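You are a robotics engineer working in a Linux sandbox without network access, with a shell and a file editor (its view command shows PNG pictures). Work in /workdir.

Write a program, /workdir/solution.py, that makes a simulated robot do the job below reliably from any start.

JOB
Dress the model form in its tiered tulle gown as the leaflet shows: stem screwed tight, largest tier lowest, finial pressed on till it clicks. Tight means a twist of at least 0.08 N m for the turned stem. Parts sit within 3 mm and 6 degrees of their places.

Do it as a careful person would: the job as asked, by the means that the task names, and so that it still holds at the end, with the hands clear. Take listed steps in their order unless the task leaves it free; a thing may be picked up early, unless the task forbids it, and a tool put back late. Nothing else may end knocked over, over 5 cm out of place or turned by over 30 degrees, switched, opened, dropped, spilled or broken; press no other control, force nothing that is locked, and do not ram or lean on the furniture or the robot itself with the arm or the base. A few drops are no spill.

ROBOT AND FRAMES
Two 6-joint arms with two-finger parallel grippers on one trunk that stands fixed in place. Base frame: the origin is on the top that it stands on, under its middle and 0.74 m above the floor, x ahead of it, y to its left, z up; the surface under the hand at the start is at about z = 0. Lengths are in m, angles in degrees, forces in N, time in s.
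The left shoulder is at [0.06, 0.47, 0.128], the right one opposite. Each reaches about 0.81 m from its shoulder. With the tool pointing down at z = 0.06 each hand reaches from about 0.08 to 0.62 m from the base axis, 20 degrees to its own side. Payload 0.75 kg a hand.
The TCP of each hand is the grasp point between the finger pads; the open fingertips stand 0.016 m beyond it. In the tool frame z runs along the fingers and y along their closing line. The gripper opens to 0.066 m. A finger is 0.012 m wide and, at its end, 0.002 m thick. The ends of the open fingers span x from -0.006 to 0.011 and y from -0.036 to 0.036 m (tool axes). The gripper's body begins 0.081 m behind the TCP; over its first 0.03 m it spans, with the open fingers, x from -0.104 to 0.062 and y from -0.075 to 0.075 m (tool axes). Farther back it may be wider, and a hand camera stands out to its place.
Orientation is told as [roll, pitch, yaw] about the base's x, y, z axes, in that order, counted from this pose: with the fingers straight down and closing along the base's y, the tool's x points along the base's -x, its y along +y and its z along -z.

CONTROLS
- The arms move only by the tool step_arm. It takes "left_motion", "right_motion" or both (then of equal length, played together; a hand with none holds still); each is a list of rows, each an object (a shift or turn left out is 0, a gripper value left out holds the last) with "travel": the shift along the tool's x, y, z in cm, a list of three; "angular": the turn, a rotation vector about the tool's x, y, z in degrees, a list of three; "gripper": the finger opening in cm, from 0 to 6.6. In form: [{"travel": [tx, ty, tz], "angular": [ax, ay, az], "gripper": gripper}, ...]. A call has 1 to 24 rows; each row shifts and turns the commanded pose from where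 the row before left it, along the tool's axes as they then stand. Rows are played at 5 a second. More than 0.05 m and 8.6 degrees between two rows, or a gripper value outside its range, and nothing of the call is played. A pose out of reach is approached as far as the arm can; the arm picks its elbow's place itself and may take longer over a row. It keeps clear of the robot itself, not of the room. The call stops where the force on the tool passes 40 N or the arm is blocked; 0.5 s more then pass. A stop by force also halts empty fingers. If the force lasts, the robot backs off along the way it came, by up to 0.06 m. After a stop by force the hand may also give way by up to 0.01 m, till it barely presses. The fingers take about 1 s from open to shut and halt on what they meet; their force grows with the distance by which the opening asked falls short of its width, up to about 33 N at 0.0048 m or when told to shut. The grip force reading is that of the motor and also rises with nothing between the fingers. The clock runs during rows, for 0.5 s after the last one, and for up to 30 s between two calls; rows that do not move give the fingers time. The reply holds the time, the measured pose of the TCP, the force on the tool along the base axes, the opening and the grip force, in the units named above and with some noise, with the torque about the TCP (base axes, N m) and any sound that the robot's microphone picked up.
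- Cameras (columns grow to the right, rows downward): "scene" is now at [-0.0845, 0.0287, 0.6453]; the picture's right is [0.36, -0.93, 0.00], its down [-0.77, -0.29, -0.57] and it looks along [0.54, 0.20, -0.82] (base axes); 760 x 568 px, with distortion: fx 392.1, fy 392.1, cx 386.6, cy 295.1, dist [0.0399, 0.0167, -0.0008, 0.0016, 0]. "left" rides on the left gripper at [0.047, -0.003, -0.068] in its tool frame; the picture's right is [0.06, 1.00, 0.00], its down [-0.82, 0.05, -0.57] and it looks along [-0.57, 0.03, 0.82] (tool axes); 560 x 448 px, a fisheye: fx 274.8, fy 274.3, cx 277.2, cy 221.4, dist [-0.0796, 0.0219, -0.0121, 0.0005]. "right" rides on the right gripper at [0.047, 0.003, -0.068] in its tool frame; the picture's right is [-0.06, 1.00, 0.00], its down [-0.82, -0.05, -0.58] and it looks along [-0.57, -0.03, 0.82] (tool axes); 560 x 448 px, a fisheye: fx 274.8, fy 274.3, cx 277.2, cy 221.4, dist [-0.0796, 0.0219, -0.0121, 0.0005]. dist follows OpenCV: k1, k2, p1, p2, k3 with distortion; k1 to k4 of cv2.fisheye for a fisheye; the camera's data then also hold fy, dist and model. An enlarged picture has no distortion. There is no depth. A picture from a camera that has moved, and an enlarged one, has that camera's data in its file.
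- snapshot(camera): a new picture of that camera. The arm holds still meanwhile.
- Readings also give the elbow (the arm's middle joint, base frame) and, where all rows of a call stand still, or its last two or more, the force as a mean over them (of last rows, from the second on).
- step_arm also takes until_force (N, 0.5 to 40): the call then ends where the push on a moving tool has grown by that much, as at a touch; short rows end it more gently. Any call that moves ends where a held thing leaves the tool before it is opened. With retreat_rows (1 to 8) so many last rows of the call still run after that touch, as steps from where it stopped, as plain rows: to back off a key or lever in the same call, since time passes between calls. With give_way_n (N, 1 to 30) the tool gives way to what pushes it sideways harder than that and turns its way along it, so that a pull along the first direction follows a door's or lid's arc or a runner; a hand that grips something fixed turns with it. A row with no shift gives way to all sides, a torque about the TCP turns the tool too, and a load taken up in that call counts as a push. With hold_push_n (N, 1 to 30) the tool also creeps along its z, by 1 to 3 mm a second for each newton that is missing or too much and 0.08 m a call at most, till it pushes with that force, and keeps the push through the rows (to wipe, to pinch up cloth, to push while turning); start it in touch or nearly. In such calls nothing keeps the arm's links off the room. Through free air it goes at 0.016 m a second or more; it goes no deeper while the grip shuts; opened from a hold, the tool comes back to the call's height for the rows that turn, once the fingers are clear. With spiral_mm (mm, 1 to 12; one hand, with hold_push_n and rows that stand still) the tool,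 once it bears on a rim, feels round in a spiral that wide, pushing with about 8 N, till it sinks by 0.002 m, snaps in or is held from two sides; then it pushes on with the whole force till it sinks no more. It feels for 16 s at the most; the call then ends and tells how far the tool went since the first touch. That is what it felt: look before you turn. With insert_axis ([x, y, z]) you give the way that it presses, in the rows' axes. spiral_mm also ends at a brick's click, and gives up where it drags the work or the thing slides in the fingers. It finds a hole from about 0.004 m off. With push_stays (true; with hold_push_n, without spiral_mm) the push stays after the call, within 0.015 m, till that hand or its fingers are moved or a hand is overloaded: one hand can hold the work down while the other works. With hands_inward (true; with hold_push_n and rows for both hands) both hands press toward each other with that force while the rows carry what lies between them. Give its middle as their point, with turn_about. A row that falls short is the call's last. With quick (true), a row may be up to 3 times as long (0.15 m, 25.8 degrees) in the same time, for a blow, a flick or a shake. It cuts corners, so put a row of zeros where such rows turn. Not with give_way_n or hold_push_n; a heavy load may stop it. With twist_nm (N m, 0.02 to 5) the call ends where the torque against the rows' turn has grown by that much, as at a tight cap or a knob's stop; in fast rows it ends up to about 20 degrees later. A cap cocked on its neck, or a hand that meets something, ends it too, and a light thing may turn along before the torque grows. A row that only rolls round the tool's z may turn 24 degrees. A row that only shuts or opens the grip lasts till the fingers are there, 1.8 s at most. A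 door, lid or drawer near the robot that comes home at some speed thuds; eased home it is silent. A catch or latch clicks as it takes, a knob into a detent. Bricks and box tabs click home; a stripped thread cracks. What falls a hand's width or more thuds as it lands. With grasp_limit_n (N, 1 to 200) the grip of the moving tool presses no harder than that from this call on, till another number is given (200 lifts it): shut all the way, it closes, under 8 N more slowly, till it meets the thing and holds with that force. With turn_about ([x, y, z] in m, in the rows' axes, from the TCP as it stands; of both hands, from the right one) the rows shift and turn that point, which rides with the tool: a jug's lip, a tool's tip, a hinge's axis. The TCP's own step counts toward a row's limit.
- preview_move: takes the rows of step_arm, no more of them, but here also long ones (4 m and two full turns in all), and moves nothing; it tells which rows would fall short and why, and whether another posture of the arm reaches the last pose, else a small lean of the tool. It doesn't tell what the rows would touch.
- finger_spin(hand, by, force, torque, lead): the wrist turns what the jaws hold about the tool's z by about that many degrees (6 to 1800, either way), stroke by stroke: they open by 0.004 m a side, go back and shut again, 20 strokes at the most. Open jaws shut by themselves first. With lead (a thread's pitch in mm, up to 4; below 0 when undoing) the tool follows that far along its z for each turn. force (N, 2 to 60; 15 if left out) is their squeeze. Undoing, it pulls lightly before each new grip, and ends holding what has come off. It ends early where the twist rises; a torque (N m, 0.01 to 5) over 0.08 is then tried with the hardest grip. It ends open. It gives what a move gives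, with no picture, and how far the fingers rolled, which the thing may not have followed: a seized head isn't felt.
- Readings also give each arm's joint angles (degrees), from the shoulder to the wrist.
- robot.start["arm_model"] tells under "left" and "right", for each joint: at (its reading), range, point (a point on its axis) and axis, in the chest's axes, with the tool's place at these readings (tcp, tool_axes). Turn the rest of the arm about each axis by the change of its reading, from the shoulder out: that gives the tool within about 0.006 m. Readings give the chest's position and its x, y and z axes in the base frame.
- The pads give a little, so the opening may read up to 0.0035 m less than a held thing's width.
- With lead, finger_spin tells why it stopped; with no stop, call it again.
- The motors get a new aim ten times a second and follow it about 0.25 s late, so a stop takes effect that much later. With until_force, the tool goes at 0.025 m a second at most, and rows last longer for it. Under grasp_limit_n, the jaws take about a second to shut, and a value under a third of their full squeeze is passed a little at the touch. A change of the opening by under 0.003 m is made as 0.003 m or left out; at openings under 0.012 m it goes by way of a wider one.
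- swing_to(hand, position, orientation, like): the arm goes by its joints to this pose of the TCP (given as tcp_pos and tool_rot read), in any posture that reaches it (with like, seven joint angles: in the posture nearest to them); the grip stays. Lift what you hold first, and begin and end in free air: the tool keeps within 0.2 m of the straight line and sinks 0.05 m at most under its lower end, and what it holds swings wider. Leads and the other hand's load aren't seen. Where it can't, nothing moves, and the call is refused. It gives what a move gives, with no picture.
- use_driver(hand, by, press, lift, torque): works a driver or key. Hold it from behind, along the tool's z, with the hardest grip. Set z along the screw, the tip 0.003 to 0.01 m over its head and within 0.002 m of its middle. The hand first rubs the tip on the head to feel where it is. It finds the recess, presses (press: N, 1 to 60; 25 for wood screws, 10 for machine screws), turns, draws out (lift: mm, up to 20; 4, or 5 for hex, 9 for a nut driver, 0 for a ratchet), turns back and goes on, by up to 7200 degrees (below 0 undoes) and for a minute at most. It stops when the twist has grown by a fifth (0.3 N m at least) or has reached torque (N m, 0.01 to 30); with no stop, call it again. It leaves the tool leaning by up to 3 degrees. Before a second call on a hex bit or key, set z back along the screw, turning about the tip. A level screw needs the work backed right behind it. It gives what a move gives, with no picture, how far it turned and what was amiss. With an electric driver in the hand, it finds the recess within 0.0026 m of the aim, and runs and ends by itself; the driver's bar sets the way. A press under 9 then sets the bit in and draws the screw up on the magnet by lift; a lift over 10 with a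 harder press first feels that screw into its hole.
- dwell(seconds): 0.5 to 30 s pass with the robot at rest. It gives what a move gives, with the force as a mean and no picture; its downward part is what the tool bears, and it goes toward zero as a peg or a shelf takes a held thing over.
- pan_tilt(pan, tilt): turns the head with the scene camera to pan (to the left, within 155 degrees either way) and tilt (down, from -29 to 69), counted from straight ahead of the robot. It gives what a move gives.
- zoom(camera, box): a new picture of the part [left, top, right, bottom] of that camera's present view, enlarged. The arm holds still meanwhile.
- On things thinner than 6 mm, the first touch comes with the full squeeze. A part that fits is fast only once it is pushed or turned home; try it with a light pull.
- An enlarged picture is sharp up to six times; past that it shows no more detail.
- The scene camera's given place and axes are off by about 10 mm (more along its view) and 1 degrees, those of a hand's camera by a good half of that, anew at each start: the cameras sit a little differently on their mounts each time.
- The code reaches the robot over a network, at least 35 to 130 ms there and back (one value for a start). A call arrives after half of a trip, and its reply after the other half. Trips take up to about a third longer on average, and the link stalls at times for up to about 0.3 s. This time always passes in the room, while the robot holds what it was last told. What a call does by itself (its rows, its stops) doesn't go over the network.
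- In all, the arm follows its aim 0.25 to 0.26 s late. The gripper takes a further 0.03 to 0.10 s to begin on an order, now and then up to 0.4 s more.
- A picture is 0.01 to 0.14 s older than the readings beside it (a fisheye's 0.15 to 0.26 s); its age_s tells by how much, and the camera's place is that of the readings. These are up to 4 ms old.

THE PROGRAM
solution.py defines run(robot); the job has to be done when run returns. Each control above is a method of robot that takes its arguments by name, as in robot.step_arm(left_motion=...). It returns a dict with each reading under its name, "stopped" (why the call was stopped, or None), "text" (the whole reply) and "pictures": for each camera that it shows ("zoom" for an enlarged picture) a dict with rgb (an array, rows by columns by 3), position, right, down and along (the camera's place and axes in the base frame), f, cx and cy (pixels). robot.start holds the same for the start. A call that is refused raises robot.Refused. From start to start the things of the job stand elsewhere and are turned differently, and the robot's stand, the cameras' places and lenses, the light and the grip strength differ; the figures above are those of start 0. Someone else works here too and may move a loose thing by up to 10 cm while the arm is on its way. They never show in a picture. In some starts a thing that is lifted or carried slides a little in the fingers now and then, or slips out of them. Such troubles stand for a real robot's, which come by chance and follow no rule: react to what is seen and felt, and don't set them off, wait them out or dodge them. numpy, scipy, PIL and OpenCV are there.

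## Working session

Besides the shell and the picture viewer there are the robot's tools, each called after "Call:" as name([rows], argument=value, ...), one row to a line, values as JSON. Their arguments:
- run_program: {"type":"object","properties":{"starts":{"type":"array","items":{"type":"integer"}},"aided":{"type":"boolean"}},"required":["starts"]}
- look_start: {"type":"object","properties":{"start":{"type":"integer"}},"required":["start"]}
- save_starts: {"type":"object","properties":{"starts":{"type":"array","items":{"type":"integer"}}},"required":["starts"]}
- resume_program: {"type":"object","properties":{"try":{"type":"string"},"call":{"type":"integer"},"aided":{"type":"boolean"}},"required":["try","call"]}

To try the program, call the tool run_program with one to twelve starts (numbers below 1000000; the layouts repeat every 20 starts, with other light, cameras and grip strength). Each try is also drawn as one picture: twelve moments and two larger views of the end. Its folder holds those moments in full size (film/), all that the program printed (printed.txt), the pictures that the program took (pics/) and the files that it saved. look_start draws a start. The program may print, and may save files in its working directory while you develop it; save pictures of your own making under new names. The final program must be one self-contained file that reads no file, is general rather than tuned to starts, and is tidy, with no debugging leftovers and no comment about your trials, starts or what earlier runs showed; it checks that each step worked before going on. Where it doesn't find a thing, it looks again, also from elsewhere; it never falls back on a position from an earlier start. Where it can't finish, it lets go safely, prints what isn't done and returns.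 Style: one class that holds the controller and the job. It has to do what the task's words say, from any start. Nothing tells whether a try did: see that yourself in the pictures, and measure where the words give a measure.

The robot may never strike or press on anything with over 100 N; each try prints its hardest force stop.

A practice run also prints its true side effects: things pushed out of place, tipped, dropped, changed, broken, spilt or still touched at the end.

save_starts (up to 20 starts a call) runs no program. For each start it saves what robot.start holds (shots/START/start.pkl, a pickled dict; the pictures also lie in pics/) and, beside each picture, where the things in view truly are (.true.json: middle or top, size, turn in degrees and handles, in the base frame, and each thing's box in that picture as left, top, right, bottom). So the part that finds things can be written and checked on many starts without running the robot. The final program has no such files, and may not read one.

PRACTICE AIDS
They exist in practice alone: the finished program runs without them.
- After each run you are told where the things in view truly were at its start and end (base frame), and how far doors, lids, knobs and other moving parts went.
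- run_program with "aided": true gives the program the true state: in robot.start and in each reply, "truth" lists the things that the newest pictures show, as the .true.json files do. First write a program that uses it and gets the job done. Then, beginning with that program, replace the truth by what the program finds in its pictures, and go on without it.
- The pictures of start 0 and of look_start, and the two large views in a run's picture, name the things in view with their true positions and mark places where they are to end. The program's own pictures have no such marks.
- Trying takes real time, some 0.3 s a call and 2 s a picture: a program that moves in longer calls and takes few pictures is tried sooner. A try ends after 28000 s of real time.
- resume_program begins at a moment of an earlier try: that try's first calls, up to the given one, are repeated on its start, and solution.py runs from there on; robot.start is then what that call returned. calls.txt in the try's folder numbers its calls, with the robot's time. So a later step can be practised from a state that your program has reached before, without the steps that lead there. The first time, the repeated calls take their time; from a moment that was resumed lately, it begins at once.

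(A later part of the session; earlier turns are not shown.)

View /workdir/view/m.png

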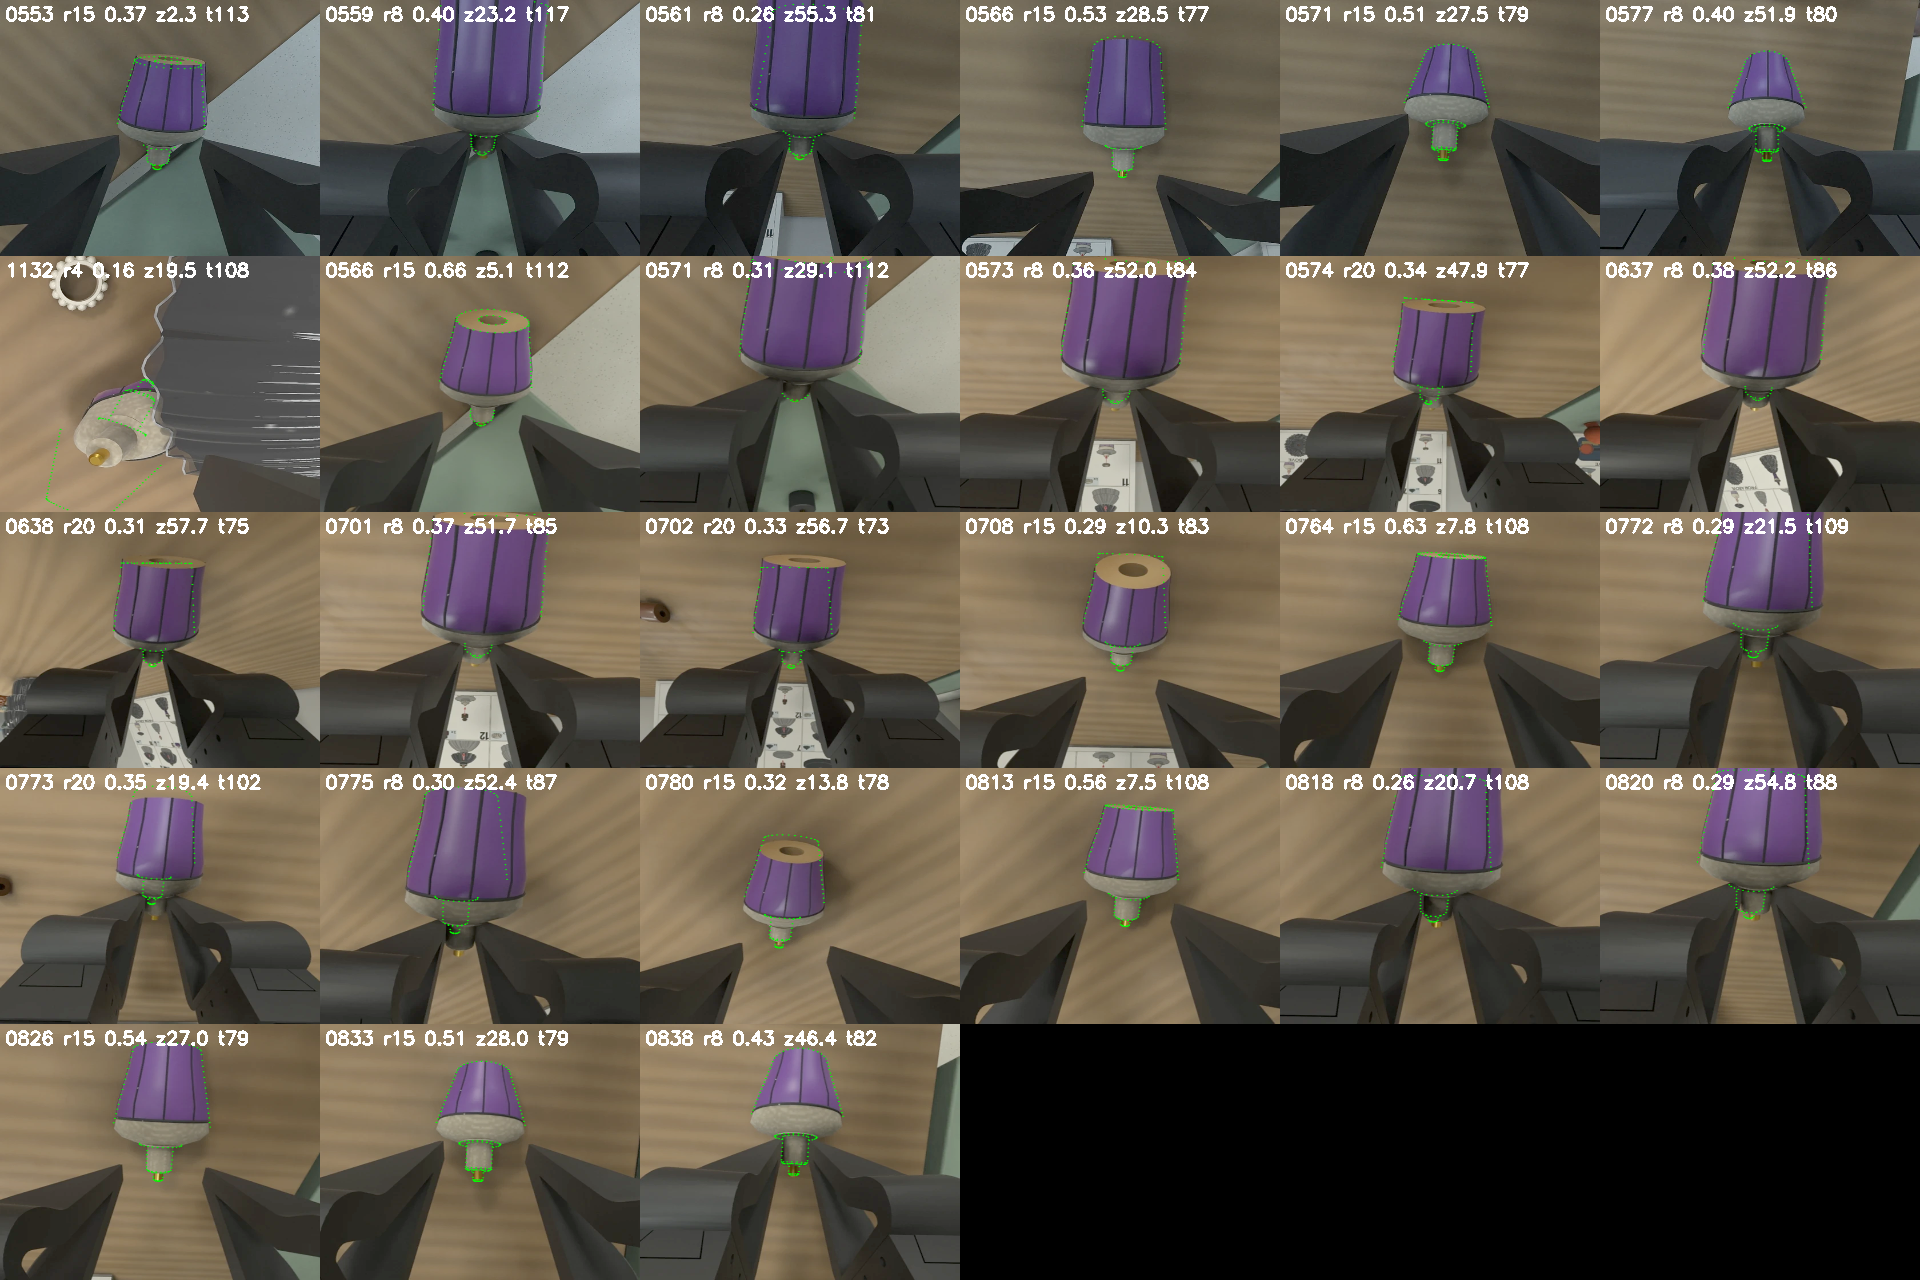

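```bash
cd /workdir/dev; cat src/a_head.py src/b_geom.py src/c_vision.py src/d_colour.py
```

```text
"""Dresses the model form in its tiered tulle gown.

The head camera finds the parts, the hand cameras measure them by fitting their outlines, and the
same measurements calibrate both arms. Lengths are in m and angles in radians, except in the table
of parts, which is in mm.
"""
from types import SimpleNamespace as Record

import cv2
import numpy as np
from scipy.optimize import linear_sum_assignment
from scipy.spatial import ConvexHull
from scipy.spatial.transform import Rotation

DEG = np.pi / 180
UP = np.array([0.0, 0.0, 1.0])

# ---------------------------------------------------------------------------------- the robot
SHOULDER = {'left': np.array([0.06, 0.47, 0.128]), 'right': np.array([0.06, -0.47, 0.128])}
UPPER_ARM = np.array([0.05955, 0.0, 0.3])
FOREARM = 0.3
HAND = 0.2
PINCH = 0.015  # the fingers taper, so they hold this far beyond the TCP
WIDE_OPEN = 0.066
GRIP_FORCE = 22
TOUCH = 9  # a force that friction in the joints doesn't explain
BASE_ZONE = 0.235  # nearer to an arm's base than this, the robot may bar its gripper
LEAD = np.array([0.6, 6, 1.5, 0.6, 0.6, 0.6])  # how fast a command runs ahead to take up friction
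TOOL_DOWN = np.diag([-1.0, 1.0, -1.0])
JOINT_LOW = np.array([-150, -95, 34, -165, 12, -168]) * DEG
JOINT_HIGH = np.array([150, 66, 174, 165, 122, 168]) * DEG
PARKED = {'left': np.array([8, -25, 105, 0, 100, 0]) * DEG,
          'right': np.array([-3, -20, 105, 0, 95, 0]) * DEG}
LEANS = np.array([-38, -30, -20, -10, 0, 10, 20, 30, 40, 52])
SLANTS = np.unique([LEANS - 90, LEANS, LEANS + 90]) * DEG  # of the fingers against a part's axis
ENDWISE = len(SLANTS)  # one more way to hold a short part that lies: by its two ends
SKEWS = np.array([0, 15, -15, 30, -30]) * DEG  # the closing fingers turn a lying part so far
# Upright cylinders (x, y, radius, top) around the head's pole and the bases of the arms.
BODY = [(0.0, 0.0, 0.055, 0.8)] + [
    (x, y, radius, top) for x, y, _ in SHOULDER.values()
    for radius, top in ((0.108, 0.01), (0.088, 0.035), (0.072, 0.08), (0.05, 0.17))]
# How far off the robot may be. A hand: six joint zeros, then shift and turn of the arm's base
# and of the camera on its mount. The left base defines the frame that everything is kept in.
DOUBT = {
    'left': np.r_[0, .3, .3, 4, 3, 3, 0, 0, .7, .2, .2, 0, 6, 6, 6, .4, .4, .4],
    'right': np.r_[2, .3, .3, 4, 3, 3, 10, 10, .7, .2, .2, 0, 6, 6, 6, .4, .4, .4],
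    'scene': np.r_[np.zeros(12), 15, 15, 20, 1.5, 1.5, 1.5]}
DOUBT_UNITS = np.repeat([DEG, DEG, 0.001, DEG, 0.001, DEG], 3)


# ---------------------------------------------------------------------------------- the parts
def peg(z):
    return [(6, z, 'rs'), (6, z + 10, 'rs'), (4, z + 12, 'r'), (0, z + 12, '')]


def tier(label, radius, top, base):
    drop = top - 16
    return Record(
        label=label, pivot=top - 2, ball=26, rings=[(16.33, top - 15.2)],
        profile=[(0, 0, ''), (radius, 0, ''), (15.92, drop, 's'), (15.92, top - 0.8, 'rs'),
                 (15.14, top, 'r')] + peg(top),
        body=[(radius + 2, 0), (0.93 * radius, 0.35 * drop), (0.74 * radius, 0.62 * drop),
              (0.5 * radius, 0.84 * drop), (16, top)], colours=['black'], tilts=[0],
        hull=[(radius, 0.35 * drop), (0.9 * radius, 0.62 * drop), (0.7 * radius, 0.84 * drop),
              (0.46 * radius, drop), (16, top + 12)],
        grip=top - 9, width=32, mouth=top - 22, base=base, slide=12)


# In the order of the leaflet. Heights count from a part's bottom.
# profile: (radius, height, marks) from the bottom up; 'r' marks a rim that shows as an edge and
#   's' a side, up to the next row, that shows in silhouette. rings: thin bright lines.
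# pivot, ball: height of the point that tells its position, and radius of a close look round it.
# body: (radius, height) round what has its colours. tilts: how it can rest, the usual way first.
# hull: (radius, top) of cylinders that enclose it. grip, width: where it is held.
# mouth: where its hole begins. slide: how far that goes over the peg below it.
# base: the height of its bottom over the table when it is on the form.
SHAPES = {
    'foot': Record(
        label='foot', pivot=16, ball=62, rings=[],
        profile=[(0, 0, ''), (53.9, 0, 'rs'), (53.9, 10, 'rs'), (48.1, 16, ''), (3.5, 20, 's'),
                 (3.5, 31.8, 'rs'), (2.9, 32.4, 'r'), (0, 32.4, '')],
        body=[(54, 0), (54, 10), (48, 16)], colours=['black'], tilts=[0],
        hull=[(54, 20), (4, 33)], grip=25, width=7, mouth=0, base=0, slide=0),
    'stem': Record(
        label='turned stem', pivot=26, ball=33, rings=[],
        profile=[(0, 8, ''), (4.05, 8, ''), (4.05, 0, 'r'), (12.75, 0, 'rs'), (13.6, 1.1, 'rs'),
                 (13.6, 12.1, 's'), (11.9, 15.4, 'rs'), (13.6, 18, 's'), (13.6, 38.9, 'rs'),
                 (12.75, 40, 'r')] + peg(40),
        body=[(13.6, 0), (13.6, 40)], colours=['brown'], tilts=[90, 0],
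        hull=[(14, 52)], grip=26, width=27, mouth=0, base=20, slide=12.5),
    'cage': Record(
        label='hoop cage', pivot=60, ball=26, rings=[],
        profile=[(0, 42, ''), (16.1, 42, 's'), (16.1, 63.2, 'rs'), (15.3, 64, 'r')] + peg(64),
        body=[(56, 0), (48, 18), (34, 32), (16, 64)], colours=['pale'], tilts=[0],
        hull=[(56, 18), (48, 32), (34, 46), (16, 76)],
        grip=55, width=32, mouth=40, base=20, slide=12),
    'largest': tier('largest tier', 80, 100, 6),
    'large': tier('large tier', 75, 80, 48),
    'medium': tier('medium tier', 64, 67, 83),
    'small': tier('small tier', 51, 53, 119),
    'sash': Record(
        label='satin sash', pivot=14, ball=26, rings=[(17.1, 0.9), (17.1, 14.7)],
        profile=[(0, 0, ''), (17.05, 0, 's'), (17.05, 15, 's'), (16.05, 16, 'r')] + peg(16),
        body=[(17, 0), (17, 16)], colours=['purple'], tilts=[0, 90],
        hull=[(17, 28)], grip=8, width=34, mouth=0, base=172, slide=12),
    'bodice': Record(
        label='bodice', pivot=66, ball=48, rings=[],
        profile=[(0, 12, ''), (6.3, 12, ''), (6.3, 0, 'r'), (15.5, 0, 'r'), (22, 42, ''),
                 (12, 52, 's'), (12, 52.9, 'r'), (7.5, 52.9, 'rs'), (7.5, 71, 'rs'),
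                 (6.25, 72.1, 'r'), (2.93, 72.1, 'rs'), (2.93, 79.05, 'rs'), (2, 80, 'r'),
                 (0, 80, '')],
        body=[(16, 0), (22, 42), (7.5, 71), (3, 80)], colours=['purple', 'pale'],
        tilts=[0, 82, 112], hull=[(26, 50), (8, 80)],
        grip=61, width=15, mouth=0, base=188, slide=12),
    'ruff': Record(
        label='neck ruff', pivot=7, ball=22, rings=[],
        profile=[(7.88, 0, 'rs'), (27, 0, ''), (12.05, 3.5, 'rs'), (12.05, 11, 'r'),
                 (7.88, 11, 'r'), (7.88, 0, '')],
        body=[(28, 0), (12, 11)], colours=['black'], tilts=[0],
        hull=[(29, 4), (12, 11)], grip=7.5, width=24, mouth=0, base=240.7, slide=19),
    'choker': Record(
        label='pearl choker', pivot=4, ball=20, rings=[],
        profile=[(7.9, 0, 'rs'), (11.6, 0, ''), (11.6, 5, ''), (9.65, 8.1, 'r'), (7.9, 8.1, 'r'),
                 (7.9, 0, '')],
        body=[(11.5, 2), (11.5, 6), (9.5, 0)], colours=['pale'], tilts=[0],
        hull=[(12, 8)], grip=3.5, width=23, mouth=0, base=251.3, slide=8.7),
    'finial': Record(
        label='finial', pivot=13, ball=21, rings=[],
        profile=[(0, 8, ''), (3.28, 8, ''), (3.28, 0, 'r'), (9.44, 0, 'rs'), (9.88, 1.1, 's'),
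                 (9.88, 12, 'rs'), (4.9, 15, 'rs'), (4.9, 16, 'rs'), (7.41, 20, 'rs'),
                 (4.9, 24.5, 'r'), (0, 26, '')],
        body=[(10, 0), (10, 12), (7.4, 20), (4.9, 24.5)], colours=['brown'], tilts=[90, 0],
        hull=[(10, 26)], grip=7.5, width=20, mouth=0, base=260, slide=8)}
# How parts look in their places. From near by, the foot's gold line shows, and the neck and its
# pin show through ruff and choker. probes: a ring on the part and one on the pale neck, whose
# lightness tells that the part is there.
IN_PLACE = {
    'foot': dict(
        profile=[(0, 0, ''), (53.9, 0, 'rs'), (53.9, 10, 'rs'), (48.1, 15.2, ''), (0, 20, '')],
        rings=[(46.85, 15.6)]),
    'ruff': dict(
        profile=[(0, 0, ''), (27, 0, ''), (12.1, 3.2, 'rs'), (12.1, 11, 'r'), (7.88, 11, 'r'),
                 (7.5, 11, 's'), (7.5, 18.1, 'rs'), (6.25, 19.2, 'r'), (2.9, 19.2, 'rs'),
                 (2.9, 26.1, 'rs'), (2, 27.1, 'r'), (0, 27.1, '')],
        probes=[(12, 6.5), (5, 19.2)]),
    'choker': dict(
        profile=[(0, -11, ''), (27, -11, ''), (12.15, -7.5, 'rs'), (12.15, 0.5, 'r'),
                 (11.6, 0.6, ''), (11.6, 5, ''), (9.62, 8.1, 'r'), (7.8, 8.1, 'r'), (6.25, 8.7, ''),
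                 (2.88, 8.7, 'rs'), (2.88, 15.6, 'rs'), (2, 16.66, 'r'), (0, 16.66, '')],
        probes=[(11.3, 2), (5, 8.7)])}
WORN = {name: Record(**{**vars(shape), **IN_PLACE.get(name, {})}) for name, shape in SHAPES.items()}
FLAT = ('ruff', 'choker')
UNFASTENED = {'stem': 0.0045, 'finial': 0.0015}  # how high these stand till screwed or pressed
FINIAL_KNOB = Record(height=24, width=0.02, beyond=0.008)  # a grasp that clears its shoulder
HEM = 0.08
THREAD_LEAD = 0.0015
TIGHT, FIRM = 0.135, 0.18  # the least and the wanted twist as read (N m); 0.025 of it is friction
# Middle and spread of lightness, red over green and blue over green (logarithms), against wood.
COLOURS = {'wood': ((0, 0, 0), (0.25, 0.04, 0.05)),
           'shade': ((-0.35, -0.03, 0.05), (0.2, 0.035, 0.05)),
           'black': ((-0.42, -0.18, 0.245), (0.3, 0.05, 0.06)),
           'brown': ((-0.42, 0.09, 0.04), (0.22, 0.055, 0.08)),
           'pale': ((0.4, -0.12, 0.12), (0.25, 0.05, 0.06)),
           'purple': ((-0.1, 0.08, 0.65), (0.35, 0.11, 0.17))}
# The stretch of table that is searched: its middle and half its size.
TABLE_MIDDLE, TABLE_REACH = np.array([0.28, 0.18, 0.02]), np.array([0.28, 0.5])


class Setback(Exception):
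    """A step did not work out."""


# ---------------------------------------------------------------------------------- geometry
def length(vectors):
    return np.linalg.norm(vectors, axis=-1)


def unit(vectors):
    return vectors / np.maximum(length(vectors)[..., None], 1e-15)


def spin(vectors):
    return Rotation.from_rotvec(vectors).as_matrix()


def euler(order, *angles):
    angles = np.stack(np.broadcast_arrays(*angles), -1)
    rotations = Rotation.from_euler(order, angles.reshape(-1, len(order))).as_matrix()
    return rotations.reshape(*angles.shape[:-1], 3, 3)


def apply(rotations, vectors):
    return np.einsum('...ij,...j->...i', rotations, vectors)


def undo(rotations, vectors):
    return np.einsum('...ji,...j->...i', rotations, vectors)


def angle_between(a, b):
    return np.arctan2(length(np.cross(a, b)), np.sum(a * b, -1))


def align(a, b):
    """The least rotation that turns direction a into b."""
    about = unit(np.cross(a, b) + np.cross(a, [1e-8, 2e-8, 3e-8]))
    return spin(about * angle_between(a, b)[..., None])


def tool_axes(heading, lean):
    """Fingers down with the camera facing along heading, then leant to point that way."""
    return euler('ZY', heading, -np.asarray(lean)) @ TOOL_DOWN


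def arm_chain(joints):
    """TCP, tool axes, wrist and elbow, told from the shoulder."""
    turn, lift, bend, twist, pitch, roll = np.moveaxis(joints, -1, 0)
    elbow = euler('ZY', turn, lift) @ UPPER_ARM
    forearm = euler('ZY', turn, lift + bend)
    wrist = elbow + FOREARM * forearm[..., 2]
    axes = forearm @ euler('ZYZ', twist, pitch, roll)
    return wrist + HAND * axes[..., 2], axes, wrist, elbow


def arm_joints(tcp, axes):
    """The inverse of arm_chain. Out of reach, the arm is stretched toward the pose."""
    wrist = tcp - HAND * axes[..., 2]
    upper, span = length(UPPER_ARM), length(wrist)
    kink = np.arctan2(UPPER_ARM[0], UPPER_ARM[2])
    at_shoulder = np.clip((upper ** 2 + span ** 2 - FOREARM ** 2) / (2 * upper * span), -1, 1)
    at_elbow = np.clip((upper ** 2 + FOREARM ** 2 - span ** 2) / (2 * upper * FOREARM), -1, 1)
    turn = np.arctan2(wrist[..., 1], wrist[..., 0])
    lift = np.arctan2(length(wrist[..., :2]), wrist[..., 2]) - np.arccos(at_shoulder) - kink
    bend = np.pi - np.arccos(at_elbow) + kink
    rest = np.swapaxes(euler('ZY', turn, lift + bend), -1, -2) @ axes
    return np.stack([turn, lift, bend, np.arctan2(rest[..., 1, 2], rest[..., 0, 2]),
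                     np.arccos(np.clip(rest[..., 2, 2], -1, 1)),
                     np.arctan2(rest[..., 2, 1], -rest[..., 2, 0])], -1)


def joint_room(joints):
    """The least angle by which a joint stays within its range; below 0 if one doesn't."""
    room = np.minimum(joints - JOINT_LOW, JOINT_HIGH - joints).min(-1)
    # With the long side of the gripper toward the forearm, the wrist folds less far.
    folded = np.where(abs(joints[..., 5]) > 90 * DEG, 110 * DEG - joints[..., 4], np.inf)
    return np.minimum(room, folded)


def posture_cost(joints):
    """How awkward postures are: a joint near its limit, or the wrist turned far."""
    cramped = np.maximum(1 - joint_room(joints) / (15 * DEG), 0)
    return 2 * cramped ** 2 + 0.15 * joints[..., 5] ** 2 + 0.3 * joints[..., 3] ** 2


def base_distance(joints):
    """How far the body of a gripper is from the foot of its arm."""
    tcp, axes, _, _ = arm_chain(joints)
    return length(tcp - 0.08 * axes[..., 2] + 0.113 * UP)


def pose_steps(path):
    """The shifts and turns (degrees) along a path of joint angles, each in the tool's axes."""
    tcp, axes, _, _ = arm_chain(path)
    turns = Rotation.from_matrix(np.swapaxes(axes[:-1], 1, 2) @ axes[1:])
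    return undo(axes[:-1], np.diff(tcp, axis=0)), turns.as_rotvec(degrees=True)


def motion_rows(path):
    return [{'travel': (100 * shift).tolist(), 'angular': turn.tolist()}
            for shift, turn in zip(*pose_steps(path))]


def hand_points(opening):
    """Points on the fingers, the camera and the body of a gripper, in tool axes."""
    points = [(x, side * (opening / 2 + y), z) for side in (-1, 1)
              for z, half, thick in ((0.016, 0.005, 0.003), (-0.005, 0.01, 0.012),
                                     (-0.03, 0.014, 0.022), (-0.055, 0.018, 0.03))
              for x in (-half, max(half, 0.011)) for y in (0, thick)]
    points += [(x, y, -0.066) for x in (0.035, 0.056) for y in (-0.015, 0.015)]
    points += [(x, y, z) for x in np.linspace(-0.104, 0.062, 7)
               for y in np.linspace(-0.075, 0.075, 6) for z in (-0.081, -0.125)
               if z > -0.1 or abs(y) > 0.07 or not -0.1 < x < 0.06]
    points += [(x, y, -0.17) for x in (-0.04, 0.04) for y in (-0.04, 0.04)]
    return np.array(points)


def lowest_point(tcp, axes, opening):
    return tcp[..., 2] + (axes[..., 2, :] @ hand_points(opening).T).min(-1)


def on_axis(shape, pivot, axis, height):
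    """The point of a part's axis at a height (mm) over its bottom."""
    return pivot + axis * (height - shape.pivot) / 1000


def grasp(shape, slant=0):
    """How a part is held: at which height (mm) and width, and how far beyond the TCP."""
    if slant == ENDWISE:
        top = shape.hull[-1][1]
        return Record(height=top / 2, width=top / 1000, beyond=PINCH - 0.003)
< truncated lines 302-326 >
...l_axes(headings, leans)]])


def ring_points(shape, rings, axis, count):
    """Points on rings (radius, height) around a part's axis, told from its pivot."""
    around = np.arange(count) * 2 * np.pi / count
    points = [(r * np.cos(a), r * np.sin(a), z - shape.pivot) for r, z in rings for a in around]
    return np.array(points) @ align(UP, axis).T / 1000


def resting_height(shape, axis):
    """The height of a part's pivot when it rests on the table."""
    return -ring_points(shape, shape.body, axis, 20)[:, 2].min()


def middle_of(shape, pivot, axis):
    return on_axis(shape, pivot, axis, np.mean(shape.body, 0)[1])


def hull_points(shape, pivot, axis):
    return pivot + ring_points(shape, [(shape.hull[0][0], 0)] + shape.hull, axis, 10)


def hull_cylinders(shape, pivot, axis):
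    """Upright cylinders (x, y, radius, top) that enclose a part."""
    if axis[2] > 0.95:
        return [(*pivot[:2], r / 1000, on_axis(shape, pivot, UP, z)[2]) for r, z in shape.hull]
    levels = [(shape.hull[0][0], 0)] + shape.hull
    balls = [(on_axis(shape, pivot, axis, z), r / 1000) for r, z in levels]
    return [(*middle[:2], r, middle[2] + r) for middle, r in balls]


def gap(points, cylinders):
    """The distance of each point from the nearest cylinder; below 0 inside one."""
    x, y, radius, top = np.array(cylinders, 'f4').T
    points = points.astype('f4')[..., None]
    beside = np.hypot(points[..., 0, :] - x, points[..., 1, :] - y) - radius
    return np.maximum(beside, points[..., 2, :] - top).min(-1)


# ---------------------------------------------------------------------------------- outlines
def camera_axes(picture):
    return np.array([picture['right'], picture['down'], picture['along']]).T


def lens_pixel(picture, point):
    """Where a point, given in the camera's axes, lies in a picture that isn't enlarged."""
    k = picture['dist']
    off = length(point[:2]) + 1e-9
    if picture['model'] == 'fisheye':
        t = np.arctan2(off, point[2])
        radius = t * (1 + k[0] * t ** 2 + k[1] * t ** 4 + k[2] * t ** 6 + k[3] * t ** 8)
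    else:
        t = off / max(point[2], 1e-3)
        radius = t * (1 + k[0] * t ** 2 + k[1] * t ** 4)
    return point[:2] / off * radius * picture['f'] + [picture['cx'], picture['cy']]


def pixels(view, points):
    return points[..., :2] / points[..., 2:] * view.f + view.centre


def visible(shape, points, eye):
    """Which points of a turned part no band of its profile hides from the eye (part's axes)."""
    r, z = np.array([row[:2] for row in shape.profile], float).T
    rise = np.where(abs(np.diff(z)) < 1e-3, 1e-3, np.diff(z))
    slope = np.diff(r) / rise
    ray = unit(eye - points)
    radius, growth = r[:-1] + slope * (points[:, 2:] - z[:-1]), slope * ray[:, 2:]
    a = np.sum(ray[:, :2] ** 2, 1, keepdims=True) - growth ** 2
    b = np.sum(points[:, :2] * ray[:, :2], 1, keepdims=True) - radius * growth
    c = np.sum(points[:, :2] ** 2, 1, keepdims=True) - radius ** 2
    square = b * b - a * c
    hidden = np.zeros(len(points), bool)
    for sign in (1, -1):
        far = (sign * np.sqrt(np.maximum(square, 0)) - b) / np.where(abs(a) < 1e-12, 1e-12, a)
        share = (points[:, 2:] + far * ray[:, 2:] - z[:-1]) / rise
        hidden |= ((square > 0) & (far > 0.4) & (share >= 0) & (share <= 1)).any(1)
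    return ~hidden


def outline(shape, eye, step):
    """Rows (point, tangent, is a ring) along the lines that a part shows, in its own axes (mm)."""
    lines = []
    circles = [(r, z, 0) for r, z, marks in shape.profile if 'r' in marks]
    for r, z, ring in circles + [(r, z, 1) for r, z in shape.rings]:
        count = int(np.clip(2 * np.pi * r / step, 12, 90))
        a = (np.arange(count) + 0.5) * 2 * np.pi / count
        lines.append(np.broadcast_arrays(r * np.cos(a), r * np.sin(a), z,
                                         -np.sin(a), np.cos(a), 0, ring))
    for (r1, z1, marks), (r2, z2, _) in zip(shape.profile, shape.profile[1:]):
        if 's' not in marks or z1 == z2:
            continue
        cos = (r1 + (r2 - r1) / (z2 - z1) * (eye[2] - z1)) / eye[0]
        if abs(cos) < 1:
            count = max(1, int(np.hypot(r2 - r1, z2 - z1) / step))
            share = (np.arange(count) + 0.5) / count
            r, z = r1 + (r2 - r1) * share, z1 + (z2 - z1) * share
            for sin in np.sqrt(1 - cos ** 2) * np.array([1, -1]):
                lines.append(np.broadcast_arrays(r * cos, r * sin, z, (r2 - r1) * cos,
                                                 (r2 - r1) * sin, z2 - z1, 0))
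    rows = np.hstack(lines).T
    return rows[visible(shape, rows[:, :3], eye)]


def trace(view, shape, pivot, axis, spacing):
    """The outline in a view: points (camera's axes), pixels, normals and which are rings."""
    base = pivot - axis * shape.pivot / 1000
    across = unit(base @ axis * axis - base + 1e-9)
    axes = np.c_[across, np.cross(axis, across), axis]
    rows = outline(shape, -base @ axes * 1000, max(spacing * pivot[2] * 1000 / view.f, 0.6))
    points = base + rows[:, :3] @ axes.T / 1000
    at = pixels(view, points)
    along = unit(pixels(view, points + unit(rows[:, 3:6]) @ axes.T * 1e-5) - at)
    keep = (at > 3).all(1) & (at < view.size - 4).all(1) & (points[:, 2] > 0.01)
    return points[keep], at[keep], (along[:, ::-1] * [1, -1])[keep], rows[keep, 6] > 0


def edges_across(view, at, normals, rings, reach, blur, line_width):
    """Offsets along each normal at which an edge (or a bright line) lies, and their strengths."""
    if blur not in view.blurred:
        view.blurred[blur] = cv2.GaussianBlur(view.tone, (0, 0), blur)
    step = blur / 1.5
    k, count = max(1, round(line_width / step)), int(reach / step)
    offsets = np.arange(-count - k, count + k + 1) * step
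    tone = 0
    for aside in (-2, 0, 2):
        start = at + aside * normals[:, ::-1] * [-1, 1]
        spots = (start[:, None] + offsets[:, None] * normals[:, None]).astype('f4')
        tone = tone + cv2.remap(view.blurred[blur], spots, None, cv2.INTER_LINEAR,
                                borderMode=cv2.BORDER_REPLICATE) / 3
    end = len(offsets) - k
    edge = length(tone[:, k + 1:end + 1] - tone[:, k - 1:end - 1]) * 1.875
    grey = tone.mean(2)
    left, right = grey[:, k:-k] - grey[:, :-2 * k], grey[:, k:-k] - grey[:, 2 * k:]
    line = np.where(np.minimum(left, right) > 0, 0.85 * (left + right), 0)
    strength = np.where(rings[:, None], line, edge)
    a, b, c = strength[:, :-2], strength[:, 1:-1], strength[:, 2:]
    peak = (b > a) & (b >= c) & (b > 0.035)
    exact = offsets[k + 1:-k - 1] + step * 0.5 * (a - c) / np.minimum(a - 2 * b + c, -1e-9)
    return np.where(peak, exact, 0), np.where(peak, b / (b + 0.15), 0)


def edge_field(view, shrink):
    """The direction of the edges in a shrunk view, as cosine and sine of twice its angle."""
    if shrink not in view.fields:
        small = cv2.resize(view.tone, None, fx=shrink, fy=shrink, interpolation=cv2.INTER_AREA)
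        small = cv2.GaussianBlur(small, (0, 0), 0.8)
        dx, dy = cv2.Sobel(small, cv2.CV_32F, 1, 0) / 8, cv2.Sobel(small, cv2.CV_32F, 0, 1) / 8
        xx, yy, xy = (dx * dx).sum(2), (dy * dy).sum(2), (dx * dy).sum(2)
        field = np.dstack([xx - yy, 2 * xy]) / (xx + yy + 4e-4)[..., None]
        view.fields[shrink] = cv2.GaussianBlur(field, (0, 0), 1)
    return view.fields[shrink]


def slide_outline(view, shape, pivot, axes, reach, scales=(1,)):
    """Slides outlines over a view; gives (score, pivot, axis) of the best places, best first."""
    shrink = min(1, pivot[2] / view.f / 0.0005)
    n = int(reach / pivot[2] * view.f * shrink) + 1
    field = np.pad(edge_field(view, shrink), ((n, n + 1), (n, n + 1), (0, 0)))
    found = []
    for axis in axes:
        for scale in scales:
            _, at, normals, _ = trace(view, shape, pivot * scale, axis, 2 / shrink)
            if len(at) < 10:
                continue
            nx, ny = normals.T.astype('f4')
            cells = np.round((at + 0.5) * shrink - 0.5).astype(int)
            score = sum(field[y:y + 2 * n + 1, x:x + 2 * n + 1] @ weight for (x, y), weight
                        in zip(cells, np.c_[nx * nx - ny * ny, 2 * nx * ny])) / len(at)
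            for _ in range(2):
                y, x = np.unravel_index(score.argmax(), score.shape)
                shift = np.array([x - n, y - n, 0]) / shrink * pivot[2] / view.f
                found.append((score[y, x], (pivot + shift) * scale, axis))
                score[max(0, y - 4):y + 5, max(0, x - 4):x + 5] = -1
    return sorted(found, key=lambda place: -place[0])


def fit_outline(view, shape, pivot, axis, tilt_doubt):
    """Draws an outline onto the edges near it. Gives its pose in the camera's axes, how well the
    edges back it (power) and how firmly they fix it (information), or None."""
    first_pivot, first_axis = pivot, axis
    prior = np.repeat([0.01, tilt_doubt], 3) ** -2.0
    mm = view.f / pivot[2] / 1000
    widths = max(mm, 2) * 0.7 ** np.arange(12)
    for width in [*widths[widths > 0.7], 0.7, 0.7]:
        points, at, normals, rings = trace(view, shape, pivot, axis, 6)
        if len(points) < 12:
            return None
        offsets, strengths = edges_across(view, at, normals, rings, 3 * width + 2,
                                          1 + (width > 4.5), max(0.7 * mm, 2))
        pull = np.c_[normals, -np.sum(normals * points[:, :2], 1) / points[:, 2]]
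        pull *= view.f / points[:, 2:]
        slopes = np.c_[pull, np.cross(points - pivot, pull)]
        back = np.r_[first_pivot - pivot, np.cross(axis, first_axis)]
        step = np.zeros(6)
        for _ in range(3):
            votes = strengths * np.exp(-0.5 * ((offsets - (slopes @ step)[:, None]) / width) ** 2)
            total = votes.sum(1)
            weighted = slopes.T * total / (total + 0.1) / max(width, 1) ** 2 / 4
            information = weighted @ slopes
            aims = (votes * offsets).sum(1) / (total + 1e-9)
            step = np.linalg.solve(information + np.diag(prior), weighted @ aims + prior * back)
        pivot, axis = pivot + step[:3], spin(step[3:]) @ axis
    near = abs(offsets - (slopes @ step)[:, None]) < max(1, 0.12 * mm)
    return Record(pivot=pivot, axis=axis, power=(strengths * near).max(1).mean(),
                  information=information)


def best_fit(view, shape, pivot, axes, reach, tilt_doubt):
    """Seeks a part within reach of a place, with its axis near one of axes (camera's axes)."""
    scales = (0.92, 1, 1.08) if reach > 0.012 and len(axes) == 1 else (1,)
    places = slide_outline(view, shape, pivot, axes, reach, scales)[:3 + len(axes) // 4]
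    fits = [fit_outline(view, shape, at, axis, tilt_doubt) for _, at, axis in places]
    return max(filter(None, fits), key=lambda fit: fit.power, default=None)


def fit_weights(fit):
    """Two directions across the fitted axis, and the matrix that turns a miss of the pivot and
    a tilt about these directions into standard deviations."""
    across = align(UP, fit.axis)[:, :2]
    pick = np.block([[np.eye(3), np.zeros((3, 3))], [np.zeros((2, 3)), across.T]])
    spread = pick @ np.linalg.inv(fit.information + np.eye(6)) @ pick.T
    spread += np.diag([3e-4, 3e-4, 3e-4, 0.005, 0.005]) ** 2
    spread[:3, :3] += np.outer(fit.pivot, fit.pivot) * 0.004 ** 2
    return across, np.linalg.cholesky(np.linalg.inv(spread)).T


# ---------------------------------------------------------------------------------- colours
def colour_shares(view):
    """For each of the colours, a map of how surely the pixels of a view have it."""
    tone = cv2.GaussianBlur(view.tone, (0, 0), 0.8)
    wooden = tone[tone[..., 0] - tone[..., 2] > 0.22]
    tone -= np.median(wooden, 0) if len(wooden) else 0
    red, green, blue = np.moveaxis(tone, 2, 0)
    looks = np.dstack([tone.mean(2), red - green, blue - green])
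    near = {name: np.exp(-0.5 * length((looks - middle) / spread) ** 2).astype('f4')
            for name, (middle, spread) in COLOURS.items()}
    total = sum(near.values()) + 0.02
    return {name: share / total for name, share in near.items()}


def likeness(view, shape, pivots, axis):
    """For each pivot, by how much a part's silhouette holds more of the part's colours than the
    band around it does."""
    colour = sum(view.colours[name] for name in shape.colours)
    colour = cv2.GaussianBlur(colour, (0, 0), shape.hull[0][0] / 25)
    ways = euler('ZY', np.arange(20) * 18 * DEG, 0)[:, :2, 0].astype('f4')
    pivots = (np.atleast_2d(pivots) - view.place) @ view.axes
    body = pivots[:, None] + ring_points(shape, shape.body, axis, 20) @ view.axes
    body = pixels(view, body).astype('f4')
    rim = np.take_along_axis(body, (ways @ body.swapaxes(1, 2)).argmax(2)[..., None], 1)
    middle, margin = rim.mean(1, keepdims=True), ways * view.f / pivots[:, 2, None, None]
    inside = np.hstack([middle + share * (rim - middle) for share in (0.45, 0.72, 0.92)])
    outside = np.hstack([middle + 1.04 * (rim - middle) + far * margin for far in (0.001, 0.005)])
    held, spilt = (cv2.remap(colour, spots.astype('f4'), None, cv2.INTER_LINEAR).mean(1)
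                   for spots in (inside, outside))
    return np.where(((outside > 0) & (outside < view.size)).all((1, 2)), held - spilt, 0)


def lightness_agrees(view, shape, fit):
    """Whether a fitted part is as dark or as pale as it should be, if its shape has probes."""
    tones = []
    for ring in getattr(shape, 'probes', ()):
        points = fit.pivot + ring_points(shape, [ring], fit.axis, 24)
        spots = pixels(view, points[length(points).argsort()[:12]]).astype('f4')
        tones.append(np.median(cv2.remap(view.tone, spots[None], None, cv2.INTER_LINEAR)))
    return not tones or (tones[0] < tones[1] - 0.55) == ('black' in shape.colours)


def likely_places(view, shape, tilt):
    """Rows (likeness, pivot, axis) of where a view suggests that a part rests with a tilt."""
    radius = int(shape.hull[0][0] / 1000 * view.f * -view.axes[2, 2] / view.place[2]) + 1
    colour = view.colours[shape.colours[0]]
    blob = cv2.blur(colour, (2 * radius, 2 * radius)) - cv2.blur(colour, (4 * radius, 4 * radius))
    step = max(2, radius // 8)
    spots = np.argwhere(blob[::step, ::step] > 0.1 / len(shape.colours) ** 3)[:, ::-1] * step
    rays = np.c_[(spots - view.centre) / view.f, np.ones(len(spots))] @ view.axes.T
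    rays = rays[rays[:, 2] < -0.3]
    rows = [np.zeros((0, 7))]
    for axis in euler('ZY', np.arange(16 if tilt else 1) * 22.5 * DEG, tilt * DEG)[..., 2]:
        offset = middle_of(shape, np.zeros(3), axis)
        drop = resting_height(shape, axis) + offset[2] - view.place[2]
        pivots = view.place + rays * drop / rays[:, 2:] - offset
        pivots = pivots[(abs(pivots - TABLE_MIDDLE)[:, :2] < TABLE_REACH).all(1)][:30000]
        if len(pivots):
            score = likeness(view, shape, pivots, axis)
            rows.append(np.c_[score, pivots, np.tile(axis, (len(pivots), 1))][score > 0.15])
    return np.vstack(rows)
```

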